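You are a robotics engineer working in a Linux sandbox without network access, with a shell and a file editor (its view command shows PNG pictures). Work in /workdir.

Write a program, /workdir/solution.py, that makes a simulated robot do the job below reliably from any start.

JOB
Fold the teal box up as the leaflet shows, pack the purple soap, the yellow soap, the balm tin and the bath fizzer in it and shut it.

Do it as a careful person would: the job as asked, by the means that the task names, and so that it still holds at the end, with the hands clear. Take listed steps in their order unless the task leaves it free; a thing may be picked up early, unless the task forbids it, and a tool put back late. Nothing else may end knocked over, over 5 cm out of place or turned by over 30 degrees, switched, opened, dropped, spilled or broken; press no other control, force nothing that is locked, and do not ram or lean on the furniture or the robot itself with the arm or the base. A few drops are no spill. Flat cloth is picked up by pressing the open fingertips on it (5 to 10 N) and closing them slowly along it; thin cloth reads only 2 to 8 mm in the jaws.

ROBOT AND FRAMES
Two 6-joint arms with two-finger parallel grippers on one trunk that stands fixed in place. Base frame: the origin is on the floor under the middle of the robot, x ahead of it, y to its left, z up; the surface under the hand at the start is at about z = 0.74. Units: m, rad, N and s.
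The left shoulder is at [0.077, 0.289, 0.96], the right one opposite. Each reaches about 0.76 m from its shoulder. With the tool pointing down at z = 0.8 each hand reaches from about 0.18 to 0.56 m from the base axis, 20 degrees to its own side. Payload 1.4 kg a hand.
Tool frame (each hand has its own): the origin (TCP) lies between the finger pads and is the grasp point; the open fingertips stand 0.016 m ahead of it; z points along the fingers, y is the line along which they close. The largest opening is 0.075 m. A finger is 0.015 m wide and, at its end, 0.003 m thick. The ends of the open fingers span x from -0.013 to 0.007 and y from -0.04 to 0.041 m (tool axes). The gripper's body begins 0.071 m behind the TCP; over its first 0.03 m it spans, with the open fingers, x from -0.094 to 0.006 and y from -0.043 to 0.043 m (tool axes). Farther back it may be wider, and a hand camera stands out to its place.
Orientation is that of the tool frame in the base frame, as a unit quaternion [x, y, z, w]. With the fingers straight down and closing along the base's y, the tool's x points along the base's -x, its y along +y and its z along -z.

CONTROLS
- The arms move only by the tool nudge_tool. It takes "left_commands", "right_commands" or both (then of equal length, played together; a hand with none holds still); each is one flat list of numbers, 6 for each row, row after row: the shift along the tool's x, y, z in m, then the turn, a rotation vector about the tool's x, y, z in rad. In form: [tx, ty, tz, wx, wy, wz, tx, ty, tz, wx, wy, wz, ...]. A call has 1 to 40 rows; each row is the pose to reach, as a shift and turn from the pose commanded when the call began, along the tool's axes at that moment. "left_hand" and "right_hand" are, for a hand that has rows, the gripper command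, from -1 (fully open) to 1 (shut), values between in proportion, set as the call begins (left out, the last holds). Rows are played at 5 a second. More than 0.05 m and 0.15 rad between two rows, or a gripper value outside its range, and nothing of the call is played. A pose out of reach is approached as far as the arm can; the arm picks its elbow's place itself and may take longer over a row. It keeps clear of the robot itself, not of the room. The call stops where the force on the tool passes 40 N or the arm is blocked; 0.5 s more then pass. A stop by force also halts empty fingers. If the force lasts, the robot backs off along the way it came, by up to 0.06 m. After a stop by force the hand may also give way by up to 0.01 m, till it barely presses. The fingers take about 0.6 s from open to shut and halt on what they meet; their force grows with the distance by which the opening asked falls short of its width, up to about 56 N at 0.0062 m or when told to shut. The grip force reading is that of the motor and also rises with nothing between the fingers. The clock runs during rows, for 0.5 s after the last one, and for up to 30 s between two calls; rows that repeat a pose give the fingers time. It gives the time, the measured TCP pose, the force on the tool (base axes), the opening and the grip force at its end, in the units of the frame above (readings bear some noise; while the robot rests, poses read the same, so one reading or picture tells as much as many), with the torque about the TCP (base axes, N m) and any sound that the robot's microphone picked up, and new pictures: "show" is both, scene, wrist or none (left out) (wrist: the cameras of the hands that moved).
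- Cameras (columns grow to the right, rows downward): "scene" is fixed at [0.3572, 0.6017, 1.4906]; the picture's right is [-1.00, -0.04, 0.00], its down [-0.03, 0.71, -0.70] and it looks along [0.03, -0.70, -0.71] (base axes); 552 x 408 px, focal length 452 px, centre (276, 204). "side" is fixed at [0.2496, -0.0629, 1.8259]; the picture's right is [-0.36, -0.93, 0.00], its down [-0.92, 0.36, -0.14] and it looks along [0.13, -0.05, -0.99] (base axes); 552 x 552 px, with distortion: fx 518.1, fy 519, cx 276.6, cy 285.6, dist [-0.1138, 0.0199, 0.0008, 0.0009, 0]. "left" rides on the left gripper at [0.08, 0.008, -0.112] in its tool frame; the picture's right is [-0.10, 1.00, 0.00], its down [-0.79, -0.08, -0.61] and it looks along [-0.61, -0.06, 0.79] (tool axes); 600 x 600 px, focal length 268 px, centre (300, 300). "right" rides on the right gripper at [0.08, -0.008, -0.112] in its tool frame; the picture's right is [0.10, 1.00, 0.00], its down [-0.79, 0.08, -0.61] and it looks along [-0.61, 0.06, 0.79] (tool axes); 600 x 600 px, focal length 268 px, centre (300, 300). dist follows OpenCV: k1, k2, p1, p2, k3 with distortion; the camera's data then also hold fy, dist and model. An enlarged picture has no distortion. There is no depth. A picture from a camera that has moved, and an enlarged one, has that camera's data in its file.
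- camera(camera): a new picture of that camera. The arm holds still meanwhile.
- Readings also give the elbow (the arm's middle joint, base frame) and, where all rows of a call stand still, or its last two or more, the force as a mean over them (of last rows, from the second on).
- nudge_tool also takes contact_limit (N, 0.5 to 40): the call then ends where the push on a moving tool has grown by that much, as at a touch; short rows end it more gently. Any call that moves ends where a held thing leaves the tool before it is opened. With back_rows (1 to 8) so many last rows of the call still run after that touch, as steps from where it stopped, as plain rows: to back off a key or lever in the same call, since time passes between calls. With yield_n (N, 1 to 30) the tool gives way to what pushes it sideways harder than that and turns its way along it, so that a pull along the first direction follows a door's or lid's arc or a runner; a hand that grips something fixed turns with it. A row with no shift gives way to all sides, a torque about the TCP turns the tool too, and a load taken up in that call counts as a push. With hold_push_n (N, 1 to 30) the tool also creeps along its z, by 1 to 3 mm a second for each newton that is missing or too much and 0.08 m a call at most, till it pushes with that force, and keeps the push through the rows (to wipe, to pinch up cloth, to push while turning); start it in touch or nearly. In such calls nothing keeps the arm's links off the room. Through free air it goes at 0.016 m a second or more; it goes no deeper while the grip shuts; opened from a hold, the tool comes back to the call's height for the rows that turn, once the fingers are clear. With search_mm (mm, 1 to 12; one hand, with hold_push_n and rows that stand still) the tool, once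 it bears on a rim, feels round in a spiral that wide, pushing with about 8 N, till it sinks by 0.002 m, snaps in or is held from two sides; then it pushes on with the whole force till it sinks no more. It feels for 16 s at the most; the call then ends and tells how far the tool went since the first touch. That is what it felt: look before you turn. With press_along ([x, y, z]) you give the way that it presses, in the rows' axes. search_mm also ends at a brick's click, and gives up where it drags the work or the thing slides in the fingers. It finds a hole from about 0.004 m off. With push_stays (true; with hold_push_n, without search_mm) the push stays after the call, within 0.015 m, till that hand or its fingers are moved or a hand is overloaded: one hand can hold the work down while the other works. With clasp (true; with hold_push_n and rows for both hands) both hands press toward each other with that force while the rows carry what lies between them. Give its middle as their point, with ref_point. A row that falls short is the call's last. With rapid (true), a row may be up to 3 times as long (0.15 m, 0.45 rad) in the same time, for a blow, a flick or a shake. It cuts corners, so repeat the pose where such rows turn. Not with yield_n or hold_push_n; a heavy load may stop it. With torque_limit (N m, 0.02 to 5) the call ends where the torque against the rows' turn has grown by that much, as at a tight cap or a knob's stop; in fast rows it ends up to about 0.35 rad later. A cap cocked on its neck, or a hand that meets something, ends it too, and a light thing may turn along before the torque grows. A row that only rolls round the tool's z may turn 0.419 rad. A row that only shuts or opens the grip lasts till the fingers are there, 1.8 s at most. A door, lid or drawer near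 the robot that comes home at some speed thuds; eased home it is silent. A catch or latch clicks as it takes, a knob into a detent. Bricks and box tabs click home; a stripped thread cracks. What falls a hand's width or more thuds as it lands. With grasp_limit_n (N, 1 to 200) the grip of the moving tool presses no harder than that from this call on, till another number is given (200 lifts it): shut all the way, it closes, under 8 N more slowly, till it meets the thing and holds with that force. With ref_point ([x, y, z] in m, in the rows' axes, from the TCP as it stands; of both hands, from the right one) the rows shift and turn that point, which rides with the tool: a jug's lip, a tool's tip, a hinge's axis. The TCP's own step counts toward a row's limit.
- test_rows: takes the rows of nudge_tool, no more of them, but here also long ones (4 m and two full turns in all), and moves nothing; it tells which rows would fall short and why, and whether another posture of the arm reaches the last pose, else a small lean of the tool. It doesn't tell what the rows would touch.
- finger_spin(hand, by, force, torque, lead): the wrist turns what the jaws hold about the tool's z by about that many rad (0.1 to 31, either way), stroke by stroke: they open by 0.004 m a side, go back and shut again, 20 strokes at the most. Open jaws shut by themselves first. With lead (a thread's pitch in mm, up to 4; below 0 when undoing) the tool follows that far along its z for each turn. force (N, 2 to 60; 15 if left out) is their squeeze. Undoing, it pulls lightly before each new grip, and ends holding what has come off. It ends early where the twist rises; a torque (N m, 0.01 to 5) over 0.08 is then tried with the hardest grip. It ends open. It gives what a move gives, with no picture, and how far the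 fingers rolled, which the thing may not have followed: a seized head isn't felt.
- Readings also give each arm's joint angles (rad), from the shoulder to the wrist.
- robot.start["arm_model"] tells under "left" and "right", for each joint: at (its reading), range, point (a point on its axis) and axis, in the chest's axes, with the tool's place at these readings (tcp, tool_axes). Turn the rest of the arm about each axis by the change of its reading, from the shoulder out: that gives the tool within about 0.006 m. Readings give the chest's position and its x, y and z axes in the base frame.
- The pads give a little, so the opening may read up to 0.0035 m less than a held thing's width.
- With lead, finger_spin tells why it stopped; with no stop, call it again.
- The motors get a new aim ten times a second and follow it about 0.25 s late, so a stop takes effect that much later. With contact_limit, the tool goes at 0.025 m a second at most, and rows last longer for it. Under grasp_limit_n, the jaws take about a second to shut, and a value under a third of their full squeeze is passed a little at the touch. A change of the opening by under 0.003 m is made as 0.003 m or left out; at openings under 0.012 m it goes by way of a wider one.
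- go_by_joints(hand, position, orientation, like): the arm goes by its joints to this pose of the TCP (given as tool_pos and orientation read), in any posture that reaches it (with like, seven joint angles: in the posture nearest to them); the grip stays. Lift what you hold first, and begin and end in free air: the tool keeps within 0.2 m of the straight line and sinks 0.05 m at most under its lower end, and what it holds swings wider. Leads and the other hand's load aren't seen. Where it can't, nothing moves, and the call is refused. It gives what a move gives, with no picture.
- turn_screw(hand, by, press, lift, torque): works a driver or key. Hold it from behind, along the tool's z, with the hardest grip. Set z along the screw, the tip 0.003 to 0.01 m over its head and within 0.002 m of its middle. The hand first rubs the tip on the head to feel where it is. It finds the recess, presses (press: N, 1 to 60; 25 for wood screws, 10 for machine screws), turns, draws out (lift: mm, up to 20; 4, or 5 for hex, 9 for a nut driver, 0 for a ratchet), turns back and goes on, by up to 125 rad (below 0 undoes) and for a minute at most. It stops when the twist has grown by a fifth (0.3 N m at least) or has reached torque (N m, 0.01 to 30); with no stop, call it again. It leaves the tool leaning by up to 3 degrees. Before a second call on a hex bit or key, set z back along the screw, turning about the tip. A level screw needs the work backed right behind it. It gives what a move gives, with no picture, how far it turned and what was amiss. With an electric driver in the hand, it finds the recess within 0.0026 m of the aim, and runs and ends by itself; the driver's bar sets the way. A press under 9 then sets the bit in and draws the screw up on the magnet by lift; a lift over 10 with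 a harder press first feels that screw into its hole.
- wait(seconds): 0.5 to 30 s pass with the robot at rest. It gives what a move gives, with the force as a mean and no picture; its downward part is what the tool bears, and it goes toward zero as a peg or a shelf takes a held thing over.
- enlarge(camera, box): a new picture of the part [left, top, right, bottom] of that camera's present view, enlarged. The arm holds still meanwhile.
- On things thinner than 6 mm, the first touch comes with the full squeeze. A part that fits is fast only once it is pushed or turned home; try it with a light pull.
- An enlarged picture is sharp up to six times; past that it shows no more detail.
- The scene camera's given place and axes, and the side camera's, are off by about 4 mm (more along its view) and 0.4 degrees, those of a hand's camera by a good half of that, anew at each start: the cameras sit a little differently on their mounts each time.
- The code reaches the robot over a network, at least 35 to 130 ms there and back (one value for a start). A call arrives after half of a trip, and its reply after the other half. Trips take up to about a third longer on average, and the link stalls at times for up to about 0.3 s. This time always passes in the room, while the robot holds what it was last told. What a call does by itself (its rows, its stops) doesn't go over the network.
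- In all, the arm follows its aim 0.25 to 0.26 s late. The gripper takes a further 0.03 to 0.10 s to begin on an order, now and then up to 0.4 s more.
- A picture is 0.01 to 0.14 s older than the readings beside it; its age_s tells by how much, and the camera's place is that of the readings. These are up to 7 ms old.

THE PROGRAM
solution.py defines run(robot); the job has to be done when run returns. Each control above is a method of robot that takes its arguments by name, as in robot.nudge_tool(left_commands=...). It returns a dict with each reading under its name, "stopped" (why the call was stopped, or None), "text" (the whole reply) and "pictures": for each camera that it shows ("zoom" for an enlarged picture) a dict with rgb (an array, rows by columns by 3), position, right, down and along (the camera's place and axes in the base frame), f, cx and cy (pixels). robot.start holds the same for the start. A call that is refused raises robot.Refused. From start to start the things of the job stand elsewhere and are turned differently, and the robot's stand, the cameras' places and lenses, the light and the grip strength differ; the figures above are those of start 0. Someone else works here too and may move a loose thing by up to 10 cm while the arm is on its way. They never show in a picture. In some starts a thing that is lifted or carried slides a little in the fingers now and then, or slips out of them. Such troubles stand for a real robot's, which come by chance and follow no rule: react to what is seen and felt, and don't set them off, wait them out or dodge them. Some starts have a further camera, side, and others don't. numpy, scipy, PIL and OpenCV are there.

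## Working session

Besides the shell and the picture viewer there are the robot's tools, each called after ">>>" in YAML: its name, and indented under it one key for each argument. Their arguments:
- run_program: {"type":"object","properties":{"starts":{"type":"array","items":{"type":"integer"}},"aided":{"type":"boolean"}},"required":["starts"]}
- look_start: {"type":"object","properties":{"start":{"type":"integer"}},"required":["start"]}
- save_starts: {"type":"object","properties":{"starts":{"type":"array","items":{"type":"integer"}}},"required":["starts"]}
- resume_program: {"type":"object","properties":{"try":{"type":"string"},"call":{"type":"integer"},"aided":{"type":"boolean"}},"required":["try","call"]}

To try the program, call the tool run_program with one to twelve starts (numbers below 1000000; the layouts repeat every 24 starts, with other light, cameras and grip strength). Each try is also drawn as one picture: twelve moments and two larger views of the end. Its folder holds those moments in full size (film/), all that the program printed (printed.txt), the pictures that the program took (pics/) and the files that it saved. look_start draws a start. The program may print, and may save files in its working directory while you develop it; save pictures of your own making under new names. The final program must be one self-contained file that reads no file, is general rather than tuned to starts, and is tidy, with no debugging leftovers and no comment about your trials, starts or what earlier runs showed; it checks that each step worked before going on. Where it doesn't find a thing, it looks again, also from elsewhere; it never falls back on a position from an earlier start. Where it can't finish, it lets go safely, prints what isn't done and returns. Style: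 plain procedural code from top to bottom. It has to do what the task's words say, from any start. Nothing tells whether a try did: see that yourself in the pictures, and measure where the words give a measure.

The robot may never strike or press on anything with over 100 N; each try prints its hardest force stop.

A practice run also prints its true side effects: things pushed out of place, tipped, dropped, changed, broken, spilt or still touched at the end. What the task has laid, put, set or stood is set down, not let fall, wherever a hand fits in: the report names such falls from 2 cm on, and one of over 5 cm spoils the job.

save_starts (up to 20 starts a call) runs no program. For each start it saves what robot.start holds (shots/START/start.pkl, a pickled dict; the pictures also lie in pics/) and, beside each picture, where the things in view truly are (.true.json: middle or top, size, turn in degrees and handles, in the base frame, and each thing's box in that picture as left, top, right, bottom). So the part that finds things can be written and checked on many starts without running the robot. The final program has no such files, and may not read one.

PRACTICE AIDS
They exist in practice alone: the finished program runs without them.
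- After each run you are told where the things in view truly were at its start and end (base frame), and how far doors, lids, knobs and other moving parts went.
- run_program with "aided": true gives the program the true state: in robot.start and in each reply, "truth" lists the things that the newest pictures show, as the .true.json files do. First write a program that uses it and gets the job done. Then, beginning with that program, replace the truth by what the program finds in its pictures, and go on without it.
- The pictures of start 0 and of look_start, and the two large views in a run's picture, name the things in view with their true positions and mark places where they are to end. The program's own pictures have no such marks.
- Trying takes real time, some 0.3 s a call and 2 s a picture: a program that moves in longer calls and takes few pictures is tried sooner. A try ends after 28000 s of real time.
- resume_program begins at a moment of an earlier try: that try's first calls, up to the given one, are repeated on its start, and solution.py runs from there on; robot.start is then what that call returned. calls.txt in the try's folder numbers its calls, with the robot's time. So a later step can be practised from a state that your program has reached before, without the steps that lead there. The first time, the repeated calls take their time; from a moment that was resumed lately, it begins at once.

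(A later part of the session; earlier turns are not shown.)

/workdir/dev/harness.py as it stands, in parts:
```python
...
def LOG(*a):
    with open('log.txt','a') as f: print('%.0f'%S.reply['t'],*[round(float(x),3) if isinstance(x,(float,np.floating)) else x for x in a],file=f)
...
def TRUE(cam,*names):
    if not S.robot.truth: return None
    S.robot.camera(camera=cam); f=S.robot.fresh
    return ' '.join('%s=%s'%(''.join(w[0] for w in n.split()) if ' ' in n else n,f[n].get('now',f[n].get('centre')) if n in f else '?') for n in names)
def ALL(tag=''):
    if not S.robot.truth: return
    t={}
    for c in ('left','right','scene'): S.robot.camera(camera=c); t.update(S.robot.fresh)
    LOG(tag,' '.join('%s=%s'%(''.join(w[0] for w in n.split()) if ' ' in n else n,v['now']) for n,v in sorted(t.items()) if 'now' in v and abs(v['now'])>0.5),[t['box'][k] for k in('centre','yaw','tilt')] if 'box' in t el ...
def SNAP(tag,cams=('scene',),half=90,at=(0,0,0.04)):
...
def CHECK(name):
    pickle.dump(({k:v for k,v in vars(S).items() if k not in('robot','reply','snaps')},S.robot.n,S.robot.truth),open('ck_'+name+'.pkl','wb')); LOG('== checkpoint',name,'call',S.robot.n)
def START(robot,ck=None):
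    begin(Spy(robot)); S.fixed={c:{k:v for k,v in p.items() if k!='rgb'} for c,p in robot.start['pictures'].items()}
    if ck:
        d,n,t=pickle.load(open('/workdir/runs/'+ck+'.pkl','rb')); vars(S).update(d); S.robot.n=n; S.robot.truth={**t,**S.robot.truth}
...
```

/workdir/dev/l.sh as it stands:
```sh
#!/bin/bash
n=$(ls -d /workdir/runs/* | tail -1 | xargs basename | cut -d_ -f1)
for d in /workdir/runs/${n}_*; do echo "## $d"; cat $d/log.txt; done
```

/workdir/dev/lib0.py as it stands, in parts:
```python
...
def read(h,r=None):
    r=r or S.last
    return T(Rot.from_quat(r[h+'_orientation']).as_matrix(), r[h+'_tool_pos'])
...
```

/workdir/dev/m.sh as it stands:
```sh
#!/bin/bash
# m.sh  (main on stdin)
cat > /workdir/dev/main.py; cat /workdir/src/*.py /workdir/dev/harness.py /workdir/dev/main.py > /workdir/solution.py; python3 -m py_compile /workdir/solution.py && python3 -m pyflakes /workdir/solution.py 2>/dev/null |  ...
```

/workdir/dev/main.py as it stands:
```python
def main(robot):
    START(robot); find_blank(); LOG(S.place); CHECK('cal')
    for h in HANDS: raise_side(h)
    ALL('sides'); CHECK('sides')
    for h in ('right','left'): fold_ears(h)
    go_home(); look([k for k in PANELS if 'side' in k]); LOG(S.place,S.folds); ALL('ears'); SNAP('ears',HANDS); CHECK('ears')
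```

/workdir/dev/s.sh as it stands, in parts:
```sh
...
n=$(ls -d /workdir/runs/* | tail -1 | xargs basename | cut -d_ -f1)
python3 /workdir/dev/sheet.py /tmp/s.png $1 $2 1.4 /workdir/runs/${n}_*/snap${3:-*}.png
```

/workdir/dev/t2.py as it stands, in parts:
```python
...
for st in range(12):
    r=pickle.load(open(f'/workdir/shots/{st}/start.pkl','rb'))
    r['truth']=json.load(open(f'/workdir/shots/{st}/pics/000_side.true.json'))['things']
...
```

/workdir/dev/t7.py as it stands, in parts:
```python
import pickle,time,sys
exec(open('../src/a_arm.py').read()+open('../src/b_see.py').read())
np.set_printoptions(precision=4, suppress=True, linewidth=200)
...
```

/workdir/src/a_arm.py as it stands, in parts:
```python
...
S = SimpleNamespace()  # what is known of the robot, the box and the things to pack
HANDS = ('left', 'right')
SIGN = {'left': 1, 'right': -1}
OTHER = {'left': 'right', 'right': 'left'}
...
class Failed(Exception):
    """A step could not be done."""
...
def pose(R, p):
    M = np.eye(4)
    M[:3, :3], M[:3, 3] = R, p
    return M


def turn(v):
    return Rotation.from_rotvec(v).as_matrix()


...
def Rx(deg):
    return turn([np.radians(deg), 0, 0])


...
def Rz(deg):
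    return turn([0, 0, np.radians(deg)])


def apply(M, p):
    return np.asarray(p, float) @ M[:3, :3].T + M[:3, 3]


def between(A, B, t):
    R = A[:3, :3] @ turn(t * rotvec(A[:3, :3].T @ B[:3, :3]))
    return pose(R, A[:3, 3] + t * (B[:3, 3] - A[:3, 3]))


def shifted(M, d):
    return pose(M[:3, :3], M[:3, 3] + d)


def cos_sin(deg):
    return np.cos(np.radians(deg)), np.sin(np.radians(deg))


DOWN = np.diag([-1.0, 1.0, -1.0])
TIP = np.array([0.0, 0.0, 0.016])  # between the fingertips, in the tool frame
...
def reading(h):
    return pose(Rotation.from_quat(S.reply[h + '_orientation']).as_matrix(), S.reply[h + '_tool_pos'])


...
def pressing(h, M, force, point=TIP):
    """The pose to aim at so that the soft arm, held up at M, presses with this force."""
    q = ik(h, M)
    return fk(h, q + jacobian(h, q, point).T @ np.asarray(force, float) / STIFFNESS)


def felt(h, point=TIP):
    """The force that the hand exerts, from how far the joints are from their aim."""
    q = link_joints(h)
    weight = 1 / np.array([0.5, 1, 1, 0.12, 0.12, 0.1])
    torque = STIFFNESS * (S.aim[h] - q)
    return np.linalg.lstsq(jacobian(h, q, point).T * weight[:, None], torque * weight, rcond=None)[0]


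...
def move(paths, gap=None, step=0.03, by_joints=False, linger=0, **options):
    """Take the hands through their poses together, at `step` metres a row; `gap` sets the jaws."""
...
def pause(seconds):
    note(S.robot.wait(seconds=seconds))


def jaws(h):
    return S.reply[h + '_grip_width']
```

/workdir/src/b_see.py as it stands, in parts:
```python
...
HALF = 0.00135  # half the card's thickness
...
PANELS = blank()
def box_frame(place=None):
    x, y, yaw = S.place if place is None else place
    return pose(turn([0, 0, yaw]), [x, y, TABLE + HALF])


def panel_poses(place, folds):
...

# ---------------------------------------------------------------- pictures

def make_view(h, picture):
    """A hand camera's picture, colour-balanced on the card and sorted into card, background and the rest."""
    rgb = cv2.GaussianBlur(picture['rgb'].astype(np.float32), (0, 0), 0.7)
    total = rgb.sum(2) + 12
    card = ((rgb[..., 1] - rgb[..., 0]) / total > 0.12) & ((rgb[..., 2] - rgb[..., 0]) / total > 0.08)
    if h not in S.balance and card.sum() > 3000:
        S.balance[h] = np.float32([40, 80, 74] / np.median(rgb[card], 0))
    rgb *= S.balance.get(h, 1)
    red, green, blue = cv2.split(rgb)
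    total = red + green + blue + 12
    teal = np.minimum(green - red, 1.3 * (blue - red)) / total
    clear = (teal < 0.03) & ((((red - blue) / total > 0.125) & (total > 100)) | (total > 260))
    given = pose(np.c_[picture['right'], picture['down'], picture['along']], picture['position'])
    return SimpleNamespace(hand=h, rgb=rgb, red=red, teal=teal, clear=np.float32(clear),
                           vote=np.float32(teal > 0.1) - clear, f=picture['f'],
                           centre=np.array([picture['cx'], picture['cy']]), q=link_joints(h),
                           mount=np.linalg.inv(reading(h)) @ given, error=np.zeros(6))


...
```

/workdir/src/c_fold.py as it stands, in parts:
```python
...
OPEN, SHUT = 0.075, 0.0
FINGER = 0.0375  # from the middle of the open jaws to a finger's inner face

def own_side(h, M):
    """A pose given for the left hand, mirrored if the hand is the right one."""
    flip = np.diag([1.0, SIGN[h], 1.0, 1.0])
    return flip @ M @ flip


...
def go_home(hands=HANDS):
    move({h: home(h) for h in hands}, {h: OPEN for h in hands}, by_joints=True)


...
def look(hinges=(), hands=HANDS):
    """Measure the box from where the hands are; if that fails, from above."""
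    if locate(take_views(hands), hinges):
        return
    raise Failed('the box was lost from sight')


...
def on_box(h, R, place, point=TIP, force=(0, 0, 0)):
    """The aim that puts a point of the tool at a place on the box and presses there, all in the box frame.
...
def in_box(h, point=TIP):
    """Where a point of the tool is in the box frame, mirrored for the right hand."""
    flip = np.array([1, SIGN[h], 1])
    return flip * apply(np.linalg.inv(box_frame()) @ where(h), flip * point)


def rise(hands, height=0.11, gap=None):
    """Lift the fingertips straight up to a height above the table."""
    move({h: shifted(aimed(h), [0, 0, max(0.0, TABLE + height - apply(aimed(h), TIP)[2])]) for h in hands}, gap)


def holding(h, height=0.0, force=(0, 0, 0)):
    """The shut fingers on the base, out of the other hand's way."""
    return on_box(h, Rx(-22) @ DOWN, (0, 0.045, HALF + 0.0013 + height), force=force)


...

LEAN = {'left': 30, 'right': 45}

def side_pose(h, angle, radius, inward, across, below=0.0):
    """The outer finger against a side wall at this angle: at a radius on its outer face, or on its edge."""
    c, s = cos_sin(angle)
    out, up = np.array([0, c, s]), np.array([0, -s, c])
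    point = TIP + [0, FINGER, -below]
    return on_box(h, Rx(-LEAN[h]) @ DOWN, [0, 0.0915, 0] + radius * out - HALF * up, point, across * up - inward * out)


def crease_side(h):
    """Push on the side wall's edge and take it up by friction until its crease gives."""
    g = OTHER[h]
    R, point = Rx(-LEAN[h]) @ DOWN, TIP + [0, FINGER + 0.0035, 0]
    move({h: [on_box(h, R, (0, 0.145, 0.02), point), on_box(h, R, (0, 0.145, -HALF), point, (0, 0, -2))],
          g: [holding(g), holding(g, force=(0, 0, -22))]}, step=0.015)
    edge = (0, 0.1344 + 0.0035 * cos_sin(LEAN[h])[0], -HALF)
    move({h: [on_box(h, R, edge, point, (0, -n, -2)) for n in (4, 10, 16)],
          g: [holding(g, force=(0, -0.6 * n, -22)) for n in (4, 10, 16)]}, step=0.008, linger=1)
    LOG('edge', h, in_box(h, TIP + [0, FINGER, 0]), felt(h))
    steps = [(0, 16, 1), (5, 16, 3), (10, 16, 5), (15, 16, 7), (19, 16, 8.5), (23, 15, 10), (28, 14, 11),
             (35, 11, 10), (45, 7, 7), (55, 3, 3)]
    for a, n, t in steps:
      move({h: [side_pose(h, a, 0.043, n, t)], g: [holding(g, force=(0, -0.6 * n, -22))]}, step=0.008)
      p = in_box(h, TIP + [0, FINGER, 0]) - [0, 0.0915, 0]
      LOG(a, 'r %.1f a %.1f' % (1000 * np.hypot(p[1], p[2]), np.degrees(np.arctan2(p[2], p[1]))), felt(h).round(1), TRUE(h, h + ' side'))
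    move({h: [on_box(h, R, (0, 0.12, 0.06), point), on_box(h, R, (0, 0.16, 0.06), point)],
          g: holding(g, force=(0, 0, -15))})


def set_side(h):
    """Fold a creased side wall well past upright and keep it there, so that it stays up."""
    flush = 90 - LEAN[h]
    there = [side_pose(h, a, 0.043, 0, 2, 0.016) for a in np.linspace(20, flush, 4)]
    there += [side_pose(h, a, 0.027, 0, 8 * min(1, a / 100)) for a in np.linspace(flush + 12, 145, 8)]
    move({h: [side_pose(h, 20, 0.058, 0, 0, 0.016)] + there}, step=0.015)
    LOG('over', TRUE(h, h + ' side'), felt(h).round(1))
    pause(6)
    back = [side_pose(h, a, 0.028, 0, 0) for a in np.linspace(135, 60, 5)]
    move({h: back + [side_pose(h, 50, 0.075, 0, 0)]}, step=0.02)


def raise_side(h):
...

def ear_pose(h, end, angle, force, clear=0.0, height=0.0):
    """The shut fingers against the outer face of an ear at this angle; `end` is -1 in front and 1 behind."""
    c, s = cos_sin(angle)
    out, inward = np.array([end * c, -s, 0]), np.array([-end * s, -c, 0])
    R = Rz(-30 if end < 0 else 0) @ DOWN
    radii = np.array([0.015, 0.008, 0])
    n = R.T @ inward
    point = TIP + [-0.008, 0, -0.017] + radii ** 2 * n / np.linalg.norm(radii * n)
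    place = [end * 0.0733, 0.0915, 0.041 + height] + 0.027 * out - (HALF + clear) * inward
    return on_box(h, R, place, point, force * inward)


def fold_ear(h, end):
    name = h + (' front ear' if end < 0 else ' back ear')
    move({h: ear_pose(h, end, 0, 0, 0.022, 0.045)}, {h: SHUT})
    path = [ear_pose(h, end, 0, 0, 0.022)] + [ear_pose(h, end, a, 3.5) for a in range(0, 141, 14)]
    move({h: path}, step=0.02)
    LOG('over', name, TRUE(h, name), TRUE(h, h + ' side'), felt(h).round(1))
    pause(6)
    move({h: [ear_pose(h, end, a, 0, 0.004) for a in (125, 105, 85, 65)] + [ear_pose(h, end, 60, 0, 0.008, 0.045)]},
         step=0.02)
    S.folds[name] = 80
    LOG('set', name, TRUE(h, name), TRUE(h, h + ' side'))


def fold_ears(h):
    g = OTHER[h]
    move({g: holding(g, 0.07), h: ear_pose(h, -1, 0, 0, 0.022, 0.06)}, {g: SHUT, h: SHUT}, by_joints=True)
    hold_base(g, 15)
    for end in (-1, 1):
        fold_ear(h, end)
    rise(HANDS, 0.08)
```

```bash
cd /workdir/src; python3 - <<'EOF'
s=open('c_fold.py').read()
s=s.replace("LEAN = {'left': 30, 'right': 45}","LEAN = {'left': 28, 'right': 20}")
a=s.index("    move({h: [on_box(h, R, edge, point"); b=s.index("def set_side")
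s=s[:a]+'''    push = 12
    move({h: [on_box(h, R, edge, point, (0, -n, -2)) for n in (4, 8, push)],
          g: [holding(g, force=(0, -0.6 * n, -22)) for n in (4, 8, push)]}, step=0.008, linger=1)
    LOG('edge', h, in_box(h, TIP + [0, FINGER, 0]), felt(h))
    for a in (0, 4, 8, 12, 15, 18, 21, 24):
      move({h: [side_pose(h, a, 0.040, push, 1 + 0.38 * a)]}, step=0.008)
      p = in_box(h, TIP + [0, FINGER, 0]) - [0, 0.0915, 0]
      LOG(a, 'r %.1f a %.1f' % (1000 * np.hypot(p[1], p[2]), np.degrees(np.arctan2(p[2], p[1]))), felt(h).round(1), TRUE(h, h + ' side'))
      if p[2] > 0.024:
        break
    move({h: [on_box(h, R, (0, 0.10, 0.06), point), on_box(h, R, (0, 0.16, 0.06), point)],
          g: holding(g, force=(0, 0, -15))})


'''+s[b:]
a=s.index("def ear_pose"); b=s.index("def fold_ears")
s=s[:a]+'''def ear_pose(h, end, angle, force, clear=0.0, height=0.0):
    """The shut fingers against the outer face of an ear at this angle; `end` is -1 in front and 1 behind.

    At first the leaning tip pushes low down, so that the ear gives and not the wall; then the upright finger."""
    c, s = cos_sin(angle)
    out, inward = np.array([end * c, -s, 0]), np.array([-end * s, -c, 0])
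    hinge = np.array([end * 0.0733, 0.0915, height]) - (HALF + clear) * inward
    roll = Rz(20 if end < 0 else 0)
    low = on_box(h, roll @ Rx(-30) @ DOWN, hinge + 0.038 * out - 0.004 * inward + [0, 0, 0.012], TIP, force * inward)
    radii = np.array([0.015, 0.008, 0])
    n = (roll @ DOWN).T @ inward
    point = TIP + [-0.008, 0, -0.017] + radii ** 2 * n / np.linalg.norm(radii * n)
    high = on_box(h, roll @ DOWN, hinge + 0.030 * out + [0, 0, 0.041], point, force * inward)
    return between(low, high, np.clip((angle - 45) / 50, 0, 1))


def fold_ear(h, end):
    name = h + (' front ear' if end < 0 else ' back ear')
    move({h: ear_pose(h, end, 0, 0, 0.018, 0.05)}, {h: SHUT})
    move({h: ear_pose(h, end, 0, 0, 0.018)}, step=0.02)
    for part in ((0, 14, 28), (42, 56), (70, 84, 98), (112, 126, 140)):
        move({h: [ear_pose(h, end, a, 3.5) for a in part]}, step=0.02)
        LOG(part[-1], TRUE(h, name, h + ' side'), felt(h).round(1))
    pause(6)
    move({h: [ear_pose(h, end, a, 0, 0.004) for a in (125, 105, 85, 65)] + [ear_pose(h, end, 60, 0, 0.008, 0.05)]},
         step=0.02)
    S.folds[name] = 80
    LOG('set', name, TRUE(h, name, h + ' side'))


'''+s[b:]
open('c_fold.py','w').write(s)
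EOF
cd ../dev; ./m.sh <<'EOF'
def main(robot):
    START(robot,'018_start8/ck_cal')
    for h in HANDS: raise_side(h)
    ALL('sides'); CHECK('sides')
    for h in ('right','left'): fold_ears(h)
    go_home(); look([k for k in PANELS if 'side' in k]); LOG(S.place); ALL('ears'); SNAP('ears',HANDS); CHECK('ears')
EOF
sed -n '23,26p' /workdir/runs/018_start8/calls.txt | cut -c1-100
```

```text
23 26.5 s camera
24 26.7 s camera
25 32.3 s nudge_tool
26 32.4 s camera
```

>>> resume_program:
  try: "018_start8"
  call: 24
  aided: true

```text
start 8: the program ran to its end; ended at 183 s after 121 calls; force stops 0; side effects: none; picture: runs/019_start8/film.png
truly, at the start (base frame, m): teal box middle [0.383, 0.05, 0.741], turned -90.0 degrees; purple soap middle [0.28, 0.381, 0.751], turned 131.0 degrees; teal box inside top [0.385, 0.05, 0.743], turned -90.0 degrees; yellow soap middle [0.314, -0.124, 0.751], turned 79.0 degrees; balm tin middle [0.337, 0.262, 0.75], turned 87.0 degrees; bath fizzer middle [0.252, -0.205, 0.752], turned 98.0 degrees; teal box right front ear middle [0.283, -0.063, 0.741], turned to -0.0 degrees (shut 90.0, open 0.0); teal box right side middle [0.383, -0.063, 0.741], turned to 0.0 degrees (shut 90.0, open 0.0); teal box left front ear middle [0.283, 0.163, 0.741], turned to -0.0 degrees (shut 90.0, open 0.0); teal box left side middle [0.383, 0.163, 0.741], turned to 0.0 degrees (shut 90.0, open 0.0); teal box front wall middle [0.285, 0.05, 0.741], turned to -0.0 degrees (shut 90.0, open 0.0); teal box wall top middle [0.26, 0.05, 0.741], turned to -0.0 degrees (shut 90.0, open 0.0); teal box inner wall middle [0.236, 0.05, 0.741], turned to 0.0 degrees (shut 90.0, open 0.0); teal box right back ear middle [0.481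, -0.063, 0.741], turned to 0.0 degrees (shut 90.0, open 0.0); teal box left back ear middle [0.481, 0.163, 0.741], turned to 0.0 degrees (shut 90.0, open 0.0); teal box back wall middle [0.482, 0.05, 0.741], turned to -0.0 degrees (shut 90.0, open 0.0)
truly, at the end (base frame, m): teal box middle [0.374, 0.044, 0.741], turned -90.0 degrees; purple soap middle [0.28, 0.381, 0.751], turned 131.0 degrees; teal box inside top [0.376, 0.044, 0.743], turned -90.0 degrees; yellow soap middle [0.314, -0.126, 0.751], turned 81.0 degrees; balm tin middle [0.337, 0.262, 0.75], turned 87.0 degrees; bath fizzer middle [0.252, -0.205, 0.752], turned 98.0 degrees; teal box left front ear middle [0.274, 0.157, 0.742], turned to 0.0 degrees (shut 90.0, open 0.0); teal box right front ear middle [0.274, -0.069, 0.743], turned to 0.0 degrees (shut 90.0, open 0.0); teal box left side middle [0.374, 0.157, 0.742], turned to 0.4 degrees (shut 90.0, open 0.0); teal box front wall middle [0.276, 0.044, 0.742], turned to 0.0 degrees (shut 90.0, open 0.0); teal box wall top middle [0.251, 0.044, 0.742], turned to -0.0 degrees (shut 90.0, open 0.0); teal box right side middle [0.374, -0.069, 0.743], turned to 4.2 degrees (shut 90.0, open 0.0); teal box inner wall middle [0.227, 0.044, 0.742], turned to -0.0 degrees (shut 90.0, open 0.0); teal box left back ear middle [0.472, 0.157, 0.742], turned to 0.0 degrees (shut 90.0, open 0.0); teal box right back ear middle [0.472, -0.069, 0.743], turned to 0.0 degrees (shut 90.0, open 0.0); teal box back wall middle [0.472, 0.044, 0.742], turned to 0.0 degrees (shut 90.0, open 0.0)
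truly, parts that move: teal box right front ear turns from 90 (shut) to 0 (open) degrees: -0 at the start, -0 to -0 on the way, 0 at the end; teal box right side turns from 90 (shut) to 0 (open) degrees: 0 at the start, 0 to 19.3 on the way, 4.2 at the end; teal box left front ear turns from 90 (shut) to 0 (open) degrees: -0 at the start, -0 to -0 on the way, 0 at the end; teal box left side turns from 90 (shut) to 0 (open) degrees: 0 at the start, 0 to 0.4 on the way, 0.4 at the end; teal box front wall turns from 90 (shut) to 0 (open) degrees: -0 at the start, -0 to -0 on the way, 0 at the end; teal box wall top turns from 90 (shut) to 0 (open) degrees: -0 at the start, -0 to -0 on the way, -0 at the end; teal box inner wall turns from 90 (shut) to 0 (open) degrees: 0 at the start, 0 to 0 on the way, -0 at the end; teal box right back ear turns from 90 (shut) to 0 (open) degrees: 0 at the start, 0 to 0 on the way, 0 at the end
```

```bash
cd /workdir/dev; ./l.sh
```

```text
## /workdir/runs/019_start8
36 edge left [-0.0017  0.129  -0.0017] [  0.0386 -10.8108   0.7839]
37 0 r 37.1 a -2.1 [  0.1 -11.8   1.5] ls=0.3
38 4 r 12.8 a 91.9 [ 0.2 -1.4  4.6] ls=0.4
39 8 r 34.3 a 121.6 [0.1 1.2 1.4] ls=0.4
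40 creased 0.478 [0.3826 0.0542 0.026 ] ls=0.4
46 over ls=0.4 [0.  0.4 0.4]
54 set 0.679 [0.382  0.054  0.0257] ls=0.4
64 edge right [-0.0021  0.1278  0.    ] [ 0.1979 11.3995 -1.0446]
65 0 r 35.7 a 4.5 [ 0.7 12.3  0.2] rs=3.5
66 4 r 35.8 a 5.2 [ 0.4 11.9  1.8] rs=4.3
67 8 r 35.8 a 11.0 [ 0.6 12.3  2.2] rs=8.8
68 12 r 35.7 a 15.8 [ 0.5 12.6  2.8] rs=12.5
69 15 r 36.1 a 23.7 [ 0.5 13.1  2.6] rs=2.8
70 18 r 64.4 a 130.0 [ 0.5 -0.2  1. ] rs=2.8
72 creased 1.792 [0.3815 0.0471 0.0277] rs=2.8
78 over rs=4.2 [ 0.3 -0.1 -0.2]
87 set 3.08 [0.3823 0.0477 0.0281] rs=4.1
89 sides rs=4.1 [[0.38, 0.047, 0.741], -90.0, 0]
89 == checkpoint sides call 79
94 !!STOP 83 None ["right hand out of reach, approached as far as the arm can: row 3 (row 3: the arm would meet the robot's body; short by 0.004 m and 0.0 rad)"]
97 28 rfe=0.0 rs=4.1 [-0.6 -1.2  0.8]
98 56 rfe=0.0 rs=4.1 [-0.3 -0.9  1.1]
101 98 rfe=0.0 rs=4.1 [-0.1 -0.4  1.5]
103 140 rfe=0.0 rs=4.1 [-0.1 -0.4  2.2]
112 set right front ear rfe=0.0 rs=4.1
118 28 rbe=0.0 rs=4.1 [-0.6 -0.4  0.4]
119 56 rbe=0.0 rs=4.1 [-0.7 -1.1  1.7]
121 98 rbe=0.0 rs=4.1 [-2.4 -2.   3.4]
123 140 rbe=0.0 rs=4.1 [ 0.1 -0.2  3.2]
133 set right back ear rbe=0.0 rs=4.1
140 !!STOP 112 None ["left hand out of reach, approached as far as the arm can: row 3 (row 3: the arm would meet the robot's body; short by 0.014 m and 0.0 rad)"]
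141 !!STOP 113 None ["left hand out of reach, approached as far as the arm can: row 1 (row 1: the arm would meet the robot's body; short by 0.016 m and 0.035 rad)"]
142 28 lfe=0.0 ls=0.4 [0. 0. 0.]
142 !!STOP 115 None ["left hand out of reach, approached as far as the arm can: row 1 (row 1: the arm would meet the robot's body; short by 0.019 m and 0.035 rad)"]
143 56 lfe=0.0 ls=0.4 [0. 0. 0.]
146 98 lfe=0.0 ls=0.4 [0.1 0.9 2.6]
147 140 lfe=0.0 ls=0.4 [0.2 0.7 2.8]
157 set left front ear lfe=0.0 ls=0.4
162 28 lbe=0.0 ls=0.4 [-0.3  1.7  2.1]
164 56 lbe=0.0 ls=0.4 [0.  1.4 2.4]
166 98 lbe=0.0 ls=0.4 [0.1 0.6 1.5]
167 140 lbe=0.0 ls=0.4 [0.5 0.3 2. ]
177 set left back ear lbe=0.0 ls=0.4
182 [0.3746 0.0474 0.0263]
182 ears rs=4.2 [[0.374, 0.044, 0.741], -90.0, 0]
182 == checkpoint ears call 145
```

```bash
cd /workdir/dev; cat > t8.py <<'EOF'
import pickle,json
exec(open('../src/a_arm.py').read()+open('../src/b_see.py').read())
ims=[]
for st in range(12):
    r=pickle.load(open(f'/workdir/shots/{st}/start.pkl','rb')); p=r['pictures']['side']
    X,Y=np.mgrid[0.95:0.05:-0.003,0.5:-0.6:-0.003]; P=np.stack([X,Y,0*X+0.74],-1)
    R=np.c_[p['right'],p['down'],p['along']]; d=(P-p['position'])@R
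    K=np.array([[p['f'],0,p['cx']],[0,p.get('fy',p['f']),p['cy']],[0,0,1]])
    uv,_=cv2.projectPoints(d.reshape(-1,3),np.zeros(3),np.zeros(3),K,np.array(p.get('dist',[0]*5),float)); uv=np.float32(uv.reshape(*X.shape,2))
    im=cv2.remap(p['rgb'][...,::-1],uv[...,0],uv[...,1],cv2.INTER_LINEAR).copy()
    for n,M in panel_poses((0.415,0.05,0),{}).items():
        c=apply(M,np.c_[PANELS[n].corners,np.zeros(len(PANELS[n].corners))]); cv2.polylines(im,[np.int32(np.c_[(0.5-c[:,1])/.003,(0.95-c[:,0])/.003])],True,(0,255,255),1)
    cv2.putText(im,str(st),(4,16),0,.6,(0,0,255),2); ims.append((255*(im/255)**.75).astype(np.uint8))
cv2.imwrite('/tmp/s.png',np.vstack([np.hstack(ims[i:i+4]) for i in (0,4,8)]))
EOF
python3 t8.py
```

```text
(no output)
```

View /tmp/s.png

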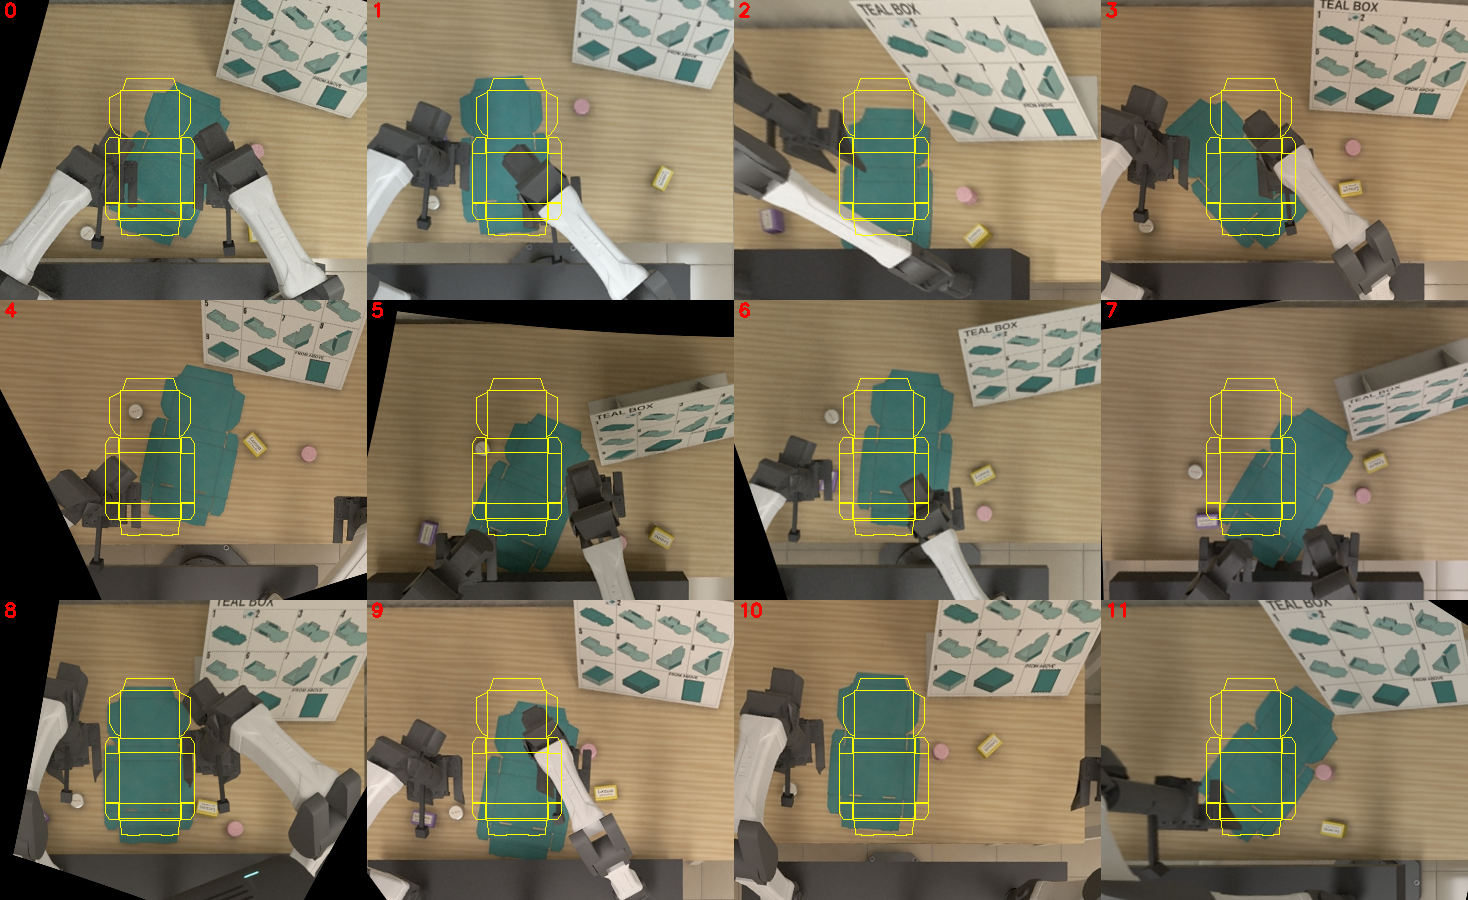

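```bash
cd /workdir/src; python3 - <<'EOF'
s=open('c_fold.py').read()
a=s.index("LEAN = {"); b=s.index("def ear_pose")
s=s[:a]+'''WORK_PLACE = np.array([0.42, 0.07, 0.0])


def slide_blank():
    """Press on the flat blank with both hands and slide it to the work place."""
    start = S.place.copy()
    spots = {h: [0.05, 0, HALF + 0.001] + turn([0, 0, -start[2] / 2]) @ [0, 0.085 * SIGN[h], 0] for h in HANDS}

    def on_blank(place, height, force):
        aims = {}
        for h in HANDS:
            R = own_side(h, pose(Rx(-15) @ Rz(-30) @ DOWN, 0))[:3, :3]
            tip = apply(box_frame(place), spots[h] + [0, 0, height])
            aims[h] = pressing(h, pose(R, tip - R @ TIP), (0, 0, -force))
        return aims

    places = [start + (WORK_PLACE - start) * [t * t, t, t] for t in np.linspace(0, 1, 7)]
    move(on_blank(start, 0.06, 0), {h: SHUT for h in HANDS}, by_joints=True)
    steps = [on_blank(start, 0.01, 0), on_blank(start, 0, 0)] + [on_blank(p, 0, 7) for p in places]
    move({h: [step[h] for step in steps] for h in HANDS}, step=0.012)
    S.place = WORK_PLACE.copy()
    move(on_blank(S.place, 0.08, 0))


def side_pose(h, lean, angle, radius, force, below=0.0):
    """The outer finger against a side wall at this angle: at a radius on its outer face, or on its edge."""
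    c, s = cos_sin(angle)
    place = np.array([0, 0.0915 + radius * c + HALF * s, radius * s - HALF * c])
    return on_box(h, Rx(-lean) @ DOWN, place, TIP + [0, FINGER, -below], force)


def crease_side(h, push):
    """Push on the side wall's edge and take it up by friction until its crease gives."""
    g, lean = OTHER[h], LEAN[h]
    move({h: [shifted(side_pose(h, lean, 0, 0.053, (0, 0, 0)), [0, 0, 0.02]), side_pose(h, lean, 0, 0.053, (0, 0, -2))],
          g: [holding(g), holding(g, force=(0, 0, -25))]}, step=0.015)
    move({h: [side_pose(h, lean, 0, 0.043, (0, -n, -2)) for n in (4, 10, push)],
          g: [holding(g, force=(0, -0.5 * n, -25)) for n in (4, 10, push)]}, step=0.012, linger=1)
    LOG('edge', h, in_box(h, TIP + [0, FINGER, 0]), felt(h))
    for a in (0, 4, 8, 12, 15, 18, 21, 24, 27):
      move({h: [side_pose(h, lean, a, 0.040, (0, -push, 0.5 + 0.1 * a))]}, step=0.008)
      p = in_box(h, TIP + [0, FINGER, 0]) - [0, 0.0915, 0]
      LOG(a, 'r %.1f a %.1f' % (1000 * np.hypot(p[1], p[2]), np.degrees(np.arctan2(p[2], p[1]))), felt(h).round(1), TRUE(h, h + ' side'))
      if p[2] > 0.024:
        break
    up = side_pose(h, 20, 90, 0.062, (0, 0, 0))
    move({h: [up, side_pose(h, 30, 45, 0.09, (0, 0, 0))], g: holding(g, force=(0, 0, -15))})


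LEAN = {'left': 4, 'right': 10}


def set_side(h):
    """Fold a creased side wall well past upright and keep it there, so that it stays up."""
    def across(angle, force):
        return force * np.array([0, -cos_sin(angle)[1], cos_sin(angle)[0]])

    there = [side_pose(h, 30, a, 0.043, across(a, 2), 0.016) for a in np.linspace(20, 60, 4)]
    there += [side_pose(h, 30, a, 0.027, across(a, min(8, 0.08 * a))) for a in np.linspace(72, 145, 8)]
    move({h: [side_pose(h, 30, 20, 0.058, (0, 0, 0), 0.014)] + there}, step=0.015)
    LOG('over', TRUE(h, h + ' side'), felt(h).round(1))
    pause(6)
    back = [side_pose(h, 30, a, 0.028, (0, 0, 0)) for a in np.linspace(135, 60, 5)]
    move({h: back + [side_pose(h, 30, 50, 0.075, (0, 0, 0))]}, step=0.02)


def raise_side(h):
    g, name = OTHER[h], h + ' side'
    move({h: side_pose(h, 20, 45, 0.09, (0, 0, 0)), g: holding(g, 0.07)}, {h: OPEN, g: SHUT}, by_joints=True)
    look([name])
    crease_side(h, 18)
    S.folds[name] = 30
    look([name])
    LOG('creased', S.folds[name], S.place, TRUE(h, name))
    if S.folds[name] < 15:
        raise Failed('side')
    set_side(h)
    S.folds[name] = 80
    look([name])
    LOG('set', S.folds[name], S.place, TRUE(h, name))
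    rise(HANDS, 0.08)


'''+s[b:]
open('c_fold.py','w').write(s)
EOF
cd ../dev; ./m.sh <<'EOF'
def main(robot):
    START(robot,'018_start8/ck_cal'); slide_blank(); go_home(); look(); LOG(S.place); CHECK('slid')
    for h in HANDS: raise_side(h)
    ALL('sides'); CHECK('sides')
    for h in ('right','left'): fold_ears(h)
    go_home(); look([k for k in PANELS if 'side' in k]); LOG(S.place); ALL('ears'); SNAP('ears',HANDS); CHECK('ears')
EOF
```

```text
(no output)
```

>>> resume_program:
  try: "018_start8"
  call: 24
  aided: true

```text
start 8: the program ran to its end; ended at 89 s after 52 calls; force stops 1, the hardest at 40 N; side effects: gift box is still touched; picture: runs/020_start8/film.png
truly, at the start (base frame, m): teal box middle [0.383, 0.05, 0.741], turned -90.0 degrees; purple soap middle [0.28, 0.381, 0.751], turned 131.0 degrees; teal box inside top [0.385, 0.05, 0.743], turned -90.0 degrees; yellow soap middle [0.314, -0.124, 0.751], turned 79.0 degrees; balm tin middle [0.337, 0.262, 0.75], turned 87.0 degrees; bath fizzer middle [0.252, -0.205, 0.752], turned 98.0 degrees; teal box right front ear middle [0.283, -0.063, 0.741], turned to -0.0 degrees (shut 90.0, open 0.0); teal box right side middle [0.383, -0.063, 0.741], turned to 0.0 degrees (shut 90.0, open 0.0); teal box left front ear middle [0.283, 0.163, 0.741], turned to -0.0 degrees (shut 90.0, open 0.0); teal box left side middle [0.383, 0.163, 0.741], turned to 0.0 degrees (shut 90.0, open 0.0); teal box front wall middle [0.285, 0.05, 0.741], turned to -0.0 degrees (shut 90.0, open 0.0); teal box wall top middle [0.26, 0.05, 0.741], turned to -0.0 degrees (shut 90.0, open 0.0); teal box inner wall middle [0.236, 0.05, 0.741], turned to 0.0 degrees (shut 90.0, open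 0.0); teal box right back ear middle [0.481, -0.063, 0.741], turned to 0.0 degrees (shut 90.0, open 0.0); teal box left back ear middle [0.481, 0.163, 0.741], turned to 0.0 degrees (shut 90.0, open 0.0); teal box back wall middle [0.482, 0.05, 0.741], turned to -0.0 degrees (shut 90.0, open 0.0)
truly, at the end (base frame, m): teal box middle [0.389, 0.054, 0.741], turned -91.0 degrees; purple soap middle [0.28, 0.381, 0.751], turned 131.0 degrees; teal box inside top [0.391, 0.054, 0.743], turned -91.0 degrees; yellow soap middle [0.314, -0.124, 0.751], turned 79.0 degrees; balm tin middle [0.337, 0.262, 0.75], turned 87.0 degrees; bath fizzer middle [0.252, -0.205, 0.752], turned 98.0 degrees; teal box left side middle [0.391, 0.165, 0.75], turned to 22.0 degrees (shut 90.0, open 0.0); teal box right side middle [0.388, -0.06, 0.742], turned to 0.0 degrees (shut 90.0, open 0.0); teal box front wall middle [0.291, 0.055, 0.742], turned to 0.0 degrees (shut 90.0, open 0.0); teal box left front ear middle [0.291, 0.167, 0.75], turned to -0.0 degrees (shut 90.0, open 0.0); teal box left back ear middle [0.489, 0.163, 0.75], turned to 0.0 degrees (shut 90.0, open 0.0); teal box right front ear middle [0.287, -0.058, 0.742], turned to 0.0 degrees (shut 90.0, open 0.0); teal box back wall middle [0.488, 0.052, 0.742], turned to 0.0 degrees (shut 90.0, open 0.0); teal box wall top middle [0.266, 0.056, 0.742], turned to -0.0 degrees (shut 90.0, open 0.0); teal box right back ear middle [0.485, -0.061, 0.742], turned to 0.0 degrees (shut 90.0, open 0.0); teal box inner wall middle [0.242, 0.056, 0.742], turned to -0.0 degrees (shut 90.0, open 0.0)
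truly, parts that move: teal box right front ear turns from 90 (shut) to 0 (open) degrees: -0 at the start, -0 to -0 on the way, 0 at the end; teal box right side turns from 90 (shut) to 0 (open) degrees: 0 at the start, 0 to 0 on the way, 0 at the end; teal box left front ear turns from 90 (shut) to 0 (open) degrees: -0 at the start, -0 to -0 on the way, -0 at the end; teal box left side turns from 90 (shut) to 0 (open) degrees: 0 at the start, 0 to 22.1 on the way, 22 at the end; teal box front wall turns from 90 (shut) to 0 (open) degrees: -0 at the start, -0 to -0 on the way, 0 at the end; teal box wall top turns from 90 (shut) to 0 (open) degrees: -0 at the start, -0 to -0 on the way, -0 at the end; teal box inner wall turns from 90 (shut) to 0 (open) degrees: 0 at the start, 0 to 0 on the way, -0 at the end; teal box right back ear turns from 90 (shut) to 0 (open) degrees: 0 at the start, 0 to 0 on the way, 0 at the end
```

```bash
cd /workdir/dev; ./l.sh
```

```text
## /workdir/runs/020_start8
38 [0.3897 0.0582 0.0142]
38 == checkpoint slid call 30
45 !!STOP 35 None ['left hand out of reach, approached as far as the arm can: row 9 (row 9: the arm would meet the other arm; short by 0.007 m and 0.017 rad)']
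48 edge left [-0.0002  0.1256 -0.0027] [0. 0. 0.]
48 !!STOP 36 None ['left hand out of reach, approached as far as the arm can: row 1 (row 1: the arm would meet the other arm; short by 0.016 m and 0.052 rad)']
49 0 r 34.3 a -4.6 [0. 0. 0.] ls=0.1
49 !!STOP 38 None ['left hand out of reach, approached as far as the arm can: row 1 (row 1: the arm would meet the other arm; short by 0.02 m and 0.052 rad)']
50 4 r 34.3 a -4.6 [0. 0. 0.] ls=0.1
50 !!STOP 40 None ['left hand out of reach, approached as far as the arm can: row 1 (row 1: the arm would meet the other arm; short by 0.018 m and 0.052 rad)']
51 8 r 34.3 a -4.6 [0. 0. 0.] ls=0.1
51 !!STOP 42 None ['left hand out of reach, approached as far as the arm can: row 1 (row 1: the arm would meet the other arm; short by 0.02 m and 0.052 rad)']
52 12 r 34.3 a -4.6 [0. 0. 0.] ls=0.1
52 !!STOP 44 None ['left hand out of reach, approached as far as the arm can: row 1 (row 1: the arm would meet the other arm; short by 0.02 m and 0.052 rad)']
53 15 r 34.3 a -4.6 [0. 0. 0.] ls=0.1
53 !!STOP 46 None ['left hand out of reach, approached as far as the arm can: row 1 (row 1: the arm would meet the other arm; short by 0.02 m and 0.052 rad)']
54 18 r 34.3 a -4.6 [0. 0. 0.] ls=0.1
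54 !!STOP 48 None ['left hand out of reach, approached as far as the arm can: row 1 (row 1: the arm would meet the other arm; short by 0.019 m and 0.052 rad)']
55 21 r 34.3 a -4.6 [0. 0. 0.] ls=0.1
55 !!STOP 50 None ['left hand out of reach, approached as far as the arm can: row 1 (row 1: the arm would meet the other arm; short by 0.019 m and 0.052 rad)']
56 24 r 34.3 a -4.6 [0. 0. 0.] ls=0.1
56 !!STOP 52 None ['left hand out of reach, approached as far as the arm can: row 1 (row 1: the arm would meet the other arm; short by 0.02 m and 0.052 rad)']
57 27 r 34.3 a -4.6 [0. 0. 0.] ls=0.1
59 creased 19.997 [0.3859 0.0592 0.0157] ls=22.1
59 !!STOP 58 stopped in row 18 (right hand): the force on the tool passed its limit at 40 N (the readings are from after the stop) (hand on the other arm); the commanded pose is now the measured one []
64 over ls=22.0 [0. 0. 0.]
74 set 22.173 [0.3887 0.0609 0.0081] ls=22.0
81 !!STOP 70 None ['right hand out of reach, approached as far as the arm can: row 12 (row 12: the arm would meet the other arm; short by 0.005 m and 0.017 rad)']
84 edge right [0.0312 0.0023 0.0831] [0. 0. 0.]
84 !!STOP 71 None ['right hand out of reach, approached as far as the arm can: row 7 (row 7: the arm would meet the other arm; short by 0.005 m and 0.017 rad)']
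86 0 r 110.0 a 142.0 [0. 0. 0.] rs=0.0
89 creased -0.189 [0.3861 0.0557 0.0048] rs=0.0
89 Traceback (most recent call last):
  File "solution.py", line 788, in run
    try: main(robot)
         ~~~~^^^^^^^
  File "solution.py", line 792, in main
    for h in HANDS: raise_side(h)
                    ~~~~~~~~~~^^^
  File "solution.py", line 698, in raise_side
    raise Failed('side')
<run_path>.Failed: side
```

```bash
cd /workdir/src; python3 - <<'EOF'
s=open('c_fold.py').read()
s=s.replace("(0, 0.045, HALF + 0.0013 + height)","(0, 0.058, HALF + 0.0013 + height)")
s=s.replace("TIP + [0, FINGER, -below], force)","TIP + [0, AJAR / 2, -below], force)").replace("TIP + [0, FINGER, 0]","TIP + [0, AJAR / 2, 0]")
s=s.replace("FINGER = 0.0375  # from the middle of the open jaws to a finger's inner face","AJAR = 0.04")
s=s.replace("{h: OPEN, g: SHUT}, by_joints=True)\n    look([name])","{h: AJAR, g: SHUT}, by_joints=True)\n    look([name])")
s=s.replace("-0.5 * n, -25","-0.35 * n, -25").replace("LEAN = {'left': 4, 'right': 10}","LEAN = {'left': 10, 'right': 14}")
s=s.replace("""    def on_blank(place, height, force):""","""    def on_blank(place, height, force, drag=0.0):""")
s=s.replace("""            aims[h] = pressing(h, pose(R, tip - R @ TIP), (0, 0, -force))""","""            way = apply(box_frame(WORK_PLACE), spots[h]) - apply(box_frame(start), spots[h])
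            aims[h] = pressing(h, pose(R, tip - R @ TIP), drag * way / (np.linalg.norm(way) + 0.005) - [0, 0, force])""")
s=s.replace("[on_blank(p, 0, 7) for p in places]","[on_blank(start, 0, 5)] + [on_blank(p, 0, 5, 2) for p in places]")
s=s.replace("""    S.place = WORK_PLACE.copy()
""","""    S.place = WORK_PLACE.copy()
    LOG('slid', [(in_box(h) - spots[h] * [1, SIGN[h], 1], felt(h).round(1)) for h in HANDS], TRUE('left', 'box'))
""")
open('c_fold.py','w').write(s)
EOF
cd ../dev; sed -i "s/if r\['stopped'\] or 'out of reach' in r\['text'\]: LOG('!!STOP',s.n,r\['stopped'\],\[l for l in r\['text'\].split('\\\\n') if 'reach' in l\])/if r['stopped'] or 'out of reach' in r['text']:\n                    LOG('!!STOP',s.n,r['stopped'],[l[-110:] for l in r['text'].split('\\\\n') if 'reach' in l]); S.stops=getattr(S,'stops',0)+1\n                    if S.stops>getattr(S,'max_stops',1): raise RuntimeError('stops')/" harness.py; grep -n -A2 "STOP" harness.py | head; ./m.sh < <(cat main.py)
```

```text
16:                    LOG('!!STOP',s.n,r['stopped'],[l[-110:] for l in r['text'].split('\n') if 'reach' in l]); S.stops=getattr(S,'stops',0)+1
17-                    if S.stops>getattr(S,'max_stops',1): raise RuntimeError('stops')
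18-                for l in r['text'].split('\n'):
```

>>> resume_program:
  try: "018_start8"
  call: 24
  aided: true

```text
start 8: the program ran to its end; ended at 57 s after 28 calls; force stops 0; side effects: gift box is still touched; picture: runs/021_start8/film.png
truly, at the start (base frame, m): teal box middle [0.383, 0.05, 0.741], turned -90.0 degrees; purple soap middle [0.28, 0.381, 0.751], turned 131.0 degrees; teal box inside top [0.385, 0.05, 0.743], turned -90.0 degrees; yellow soap middle [0.314, -0.124, 0.751], turned 79.0 degrees; balm tin middle [0.337, 0.262, 0.75], turned 87.0 degrees; bath fizzer middle [0.252, -0.205, 0.752], turned 98.0 degrees; teal box right front ear middle [0.283, -0.063, 0.741], turned to -0.0 degrees (shut 90.0, open 0.0); teal box right side middle [0.383, -0.063, 0.741], turned to 0.0 degrees (shut 90.0, open 0.0); teal box left front ear middle [0.283, 0.163, 0.741], turned to -0.0 degrees (shut 90.0, open 0.0); teal box left side middle [0.383, 0.163, 0.741], turned to 0.0 degrees (shut 90.0, open 0.0); teal box front wall middle [0.285, 0.05, 0.741], turned to -0.0 degrees (shut 90.0, open 0.0); teal box wall top middle [0.26, 0.05, 0.741], turned to -0.0 degrees (shut 90.0, open 0.0); teal box inner wall middle [0.236, 0.05, 0.741], turned to 0.0 degrees (shut 90.0, open 0.0); teal box right back ear middle [0.481, -0.063, 0.741], turned to 0.0 degrees (shut 90.0, open 0.0); teal box left back ear middle [0.481, 0.163, 0.741], turned to 0.0 degrees (shut 90.0, open 0.0); teal box back wall middle [0.482, 0.05, 0.741], turned to -0.0 degrees (shut 90.0, open 0.0)
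truly, at the end (base frame, m): teal box middle [0.409, 0.061, 0.741], turned -92.0 degrees; purple soap middle [0.28, 0.381, 0.751], turned 131.0 degrees; teal box inside top [0.41, 0.061, 0.743], turned -92.0 degrees; yellow soap middle [0.314, -0.124, 0.751], turned 79.0 degrees; balm tin middle [0.337, 0.262, 0.75], turned 87.0 degrees; bath fizzer middle [0.252, -0.205, 0.752], turned 98.0 degrees; teal box right side middle [0.404, -0.052, 0.742], turned to 0.0 degrees (shut 90.0, open 0.0); teal box left side middle [0.413, 0.174, 0.744], turned to 6.1 degrees (shut 90.0, open 0.0); teal box right front ear middle [0.304, -0.048, 0.742], turned to 0.0 degrees (shut 90.0, open 0.0); teal box right back ear middle [0.502, -0.055, 0.742], turned to 0.0 degrees (shut 90.0, open 0.0); teal box front wall middle [0.31, 0.065, 0.742], turned to 0.0 degrees (shut 90.0, open 0.0); teal box back wall middle [0.507, 0.057, 0.742], turned to 0.0 degrees (shut 90.0, open 0.0); teal box left front ear middle [0.313, 0.178, 0.744], turned to 0.0 degrees (shut 90.0, open 0.0); teal box wall top middle [0.285, 0.066, 0.742], turned to -0.0 degrees (shut 90.0, open 0.0); teal box left back ear middle [0.51, 0.17, 0.744], turned to 0.0 degrees (shut 90.0, open 0.0); teal box inner wall middle [0.261, 0.067, 0.742], turned to -0.0 degrees (shut 90.0, open 0.0)
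truly, parts that move: teal box right front ear turns from 90 (shut) to 0 (open) degrees: -0 at the start, -0 to -0 on the way, 0 at the end; teal box right side turns from 90 (shut) to 0 (open) degrees: 0 at the start, 0 to 0 on the way, 0 at the end; teal box left front ear turns from 90 (shut) to 0 (open) degrees: -0 at the start, -0 to -0 on the way, 0 at the end; teal box left side turns from 90 (shut) to 0 (open) degrees: 0 at the start, 0 to 18.8 on the way, 6.1 at the end; teal box front wall turns from 90 (shut) to 0 (open) degrees: -0 at the start, -0 to -0 on the way, 0 at the end; teal box wall top turns from 90 (shut) to 0 (open) degrees: -0 at the start, -0 to -0 on the way, -0 at the end; teal box inner wall turns from 90 (shut) to 0 (open) degrees: 0 at the start, 0 to 0 on the way, -0 at the end; teal box right back ear turns from 90 (shut) to 0 (open) degrees: 0 at the start, 0 to 0 on the way, 0 at the end
```

```bash
cd /workdir/dev; ./l.sh
```

```text
## /workdir/runs/021_start8
34 slid [(array([-0.0077,  0.0007, -0.0019]), array([ 2.6,  0.7, -5. ])), (array([-0.0106,  0.0036,  0.    ]), array([ 2.7,  1.1, -5.7]))] box=[0.408, 0.061, 0.741]
39 [ 0.4081  0.0661 -0.0104]
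39 == checkpoint slid call 31
48 edge left [-0.0004  0.1259 -0.002 ] [ -0.54   -16.5357  -0.9473]
49 0 r 33.9 a -3.1 [ -0.7 -16.9   1.8] ls=0.4
50 4 r 33.9 a 2.4 [ -0.8 -16.9   2. ] ls=4.5
51 8 r 34.0 a 8.2 [ -0.8 -16.9   2.1] ls=8.8
52 12 r 33.7 a 14.8 [ -0.5 -16.9   1.9] ls=14.1
53 15 r 34.1 a 20.9 [ -0.4 -17.    1.6] ls=18.8
54 18 r 61.5 a 144.8 [ 0.7 -0.3  2.4] ls=6.1
56 creased 5.033 [ 0.4078  0.0671 -0.016 ] ls=6.1
56 Traceback (most recent call last):
  File "solution.py", line 792, in run
    try: main(robot)
         ~~~~^^^^^^^
  File "solution.py", line 796, in main
    for h in HANDS: raise_side(h)
                    ~~~~~~~~~~^^^
  File "solution.py", line 700, in raise_side
    raise Failed('side')
<run_path>.Failed: side
```

```bash
cd /workdir/dev; cat >> harness.py <<'EOF'
def ZOOM(h,tag,point,half=30):
    p=S.robot.camera(camera=h)['pictures'][h]; d=apply(reading(h),point)-p['position']; z=d@p['along']; u,v=p['cx']+p['f']*(d@p['right'])/z,p['cy']+p['f']*(d@p['down'])/z
    im=S.robot.enlarge(camera=h,box=[int(u-half),int(v-half),int(u+half),int(v+half)])['pictures']['zoom']['rgb']
    S.snaps=getattr(S,'snaps',0)+1; cv2.imwrite('snap%02d_%s.png'%(S.snaps,tag),im[...,::-1])
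EOF
./m.sh <<'EOF'
def main(robot):
    START(robot,'021_start8/ck_slid'); h,g='left','right'; lean=10; push=18
    move({h: side_pose(h, 20, 45, 0.09, (0, 0, 0)), g: holding(g, 0.07)}, {h: AJAR, g: SHUT}, by_joints=True)
    move({h: [shifted(side_pose(h, lean, 0, 0.053, (0, 0, 0)), [0, 0, 0.02]), side_pose(h, lean, 0, 0.053, (0, 0, -2))],
          g: [holding(g), holding(g, force=(0, 0, -25))]}, step=0.015)
    P=TIP+[0.006,AJAR/2,0]; ZOOM(h,'down',P,25)
    move({h: [side_pose(h, lean, 0, 0.043, (0, -n, -2)) for n in (4, 10, push)],
          g: [holding(g, force=(0, -0.35 * n, -25)) for n in (4, 10, push)]}, step=0.012, linger=1)
    ZOOM(h,'edge',P,25)
    for a in (0, 6, 12, 14, 15, 16, 17, 18,19,20):
      move({h: [side_pose(h, lean, a, 0.040, (0, -push, 0.5 + 0.1 * a))]}, step=0.008)
      p = in_box(h, TIP + [0, AJAR/2, 0]) - [0, 0.0915, 0]
      LOG(a, 'r %.1f a %.1f' % (1000 * np.hypot(p[1], p[2]), np.degrees(np.arctan2(p[2], p[1]))), felt(h).round(1), TRUE(h, h + ' side','box'),jaws(h))
      if p[2] > 0.024: break
      ZOOM(h,'a%d'%a,P,25)
EOF
```

```text
(no output)
```

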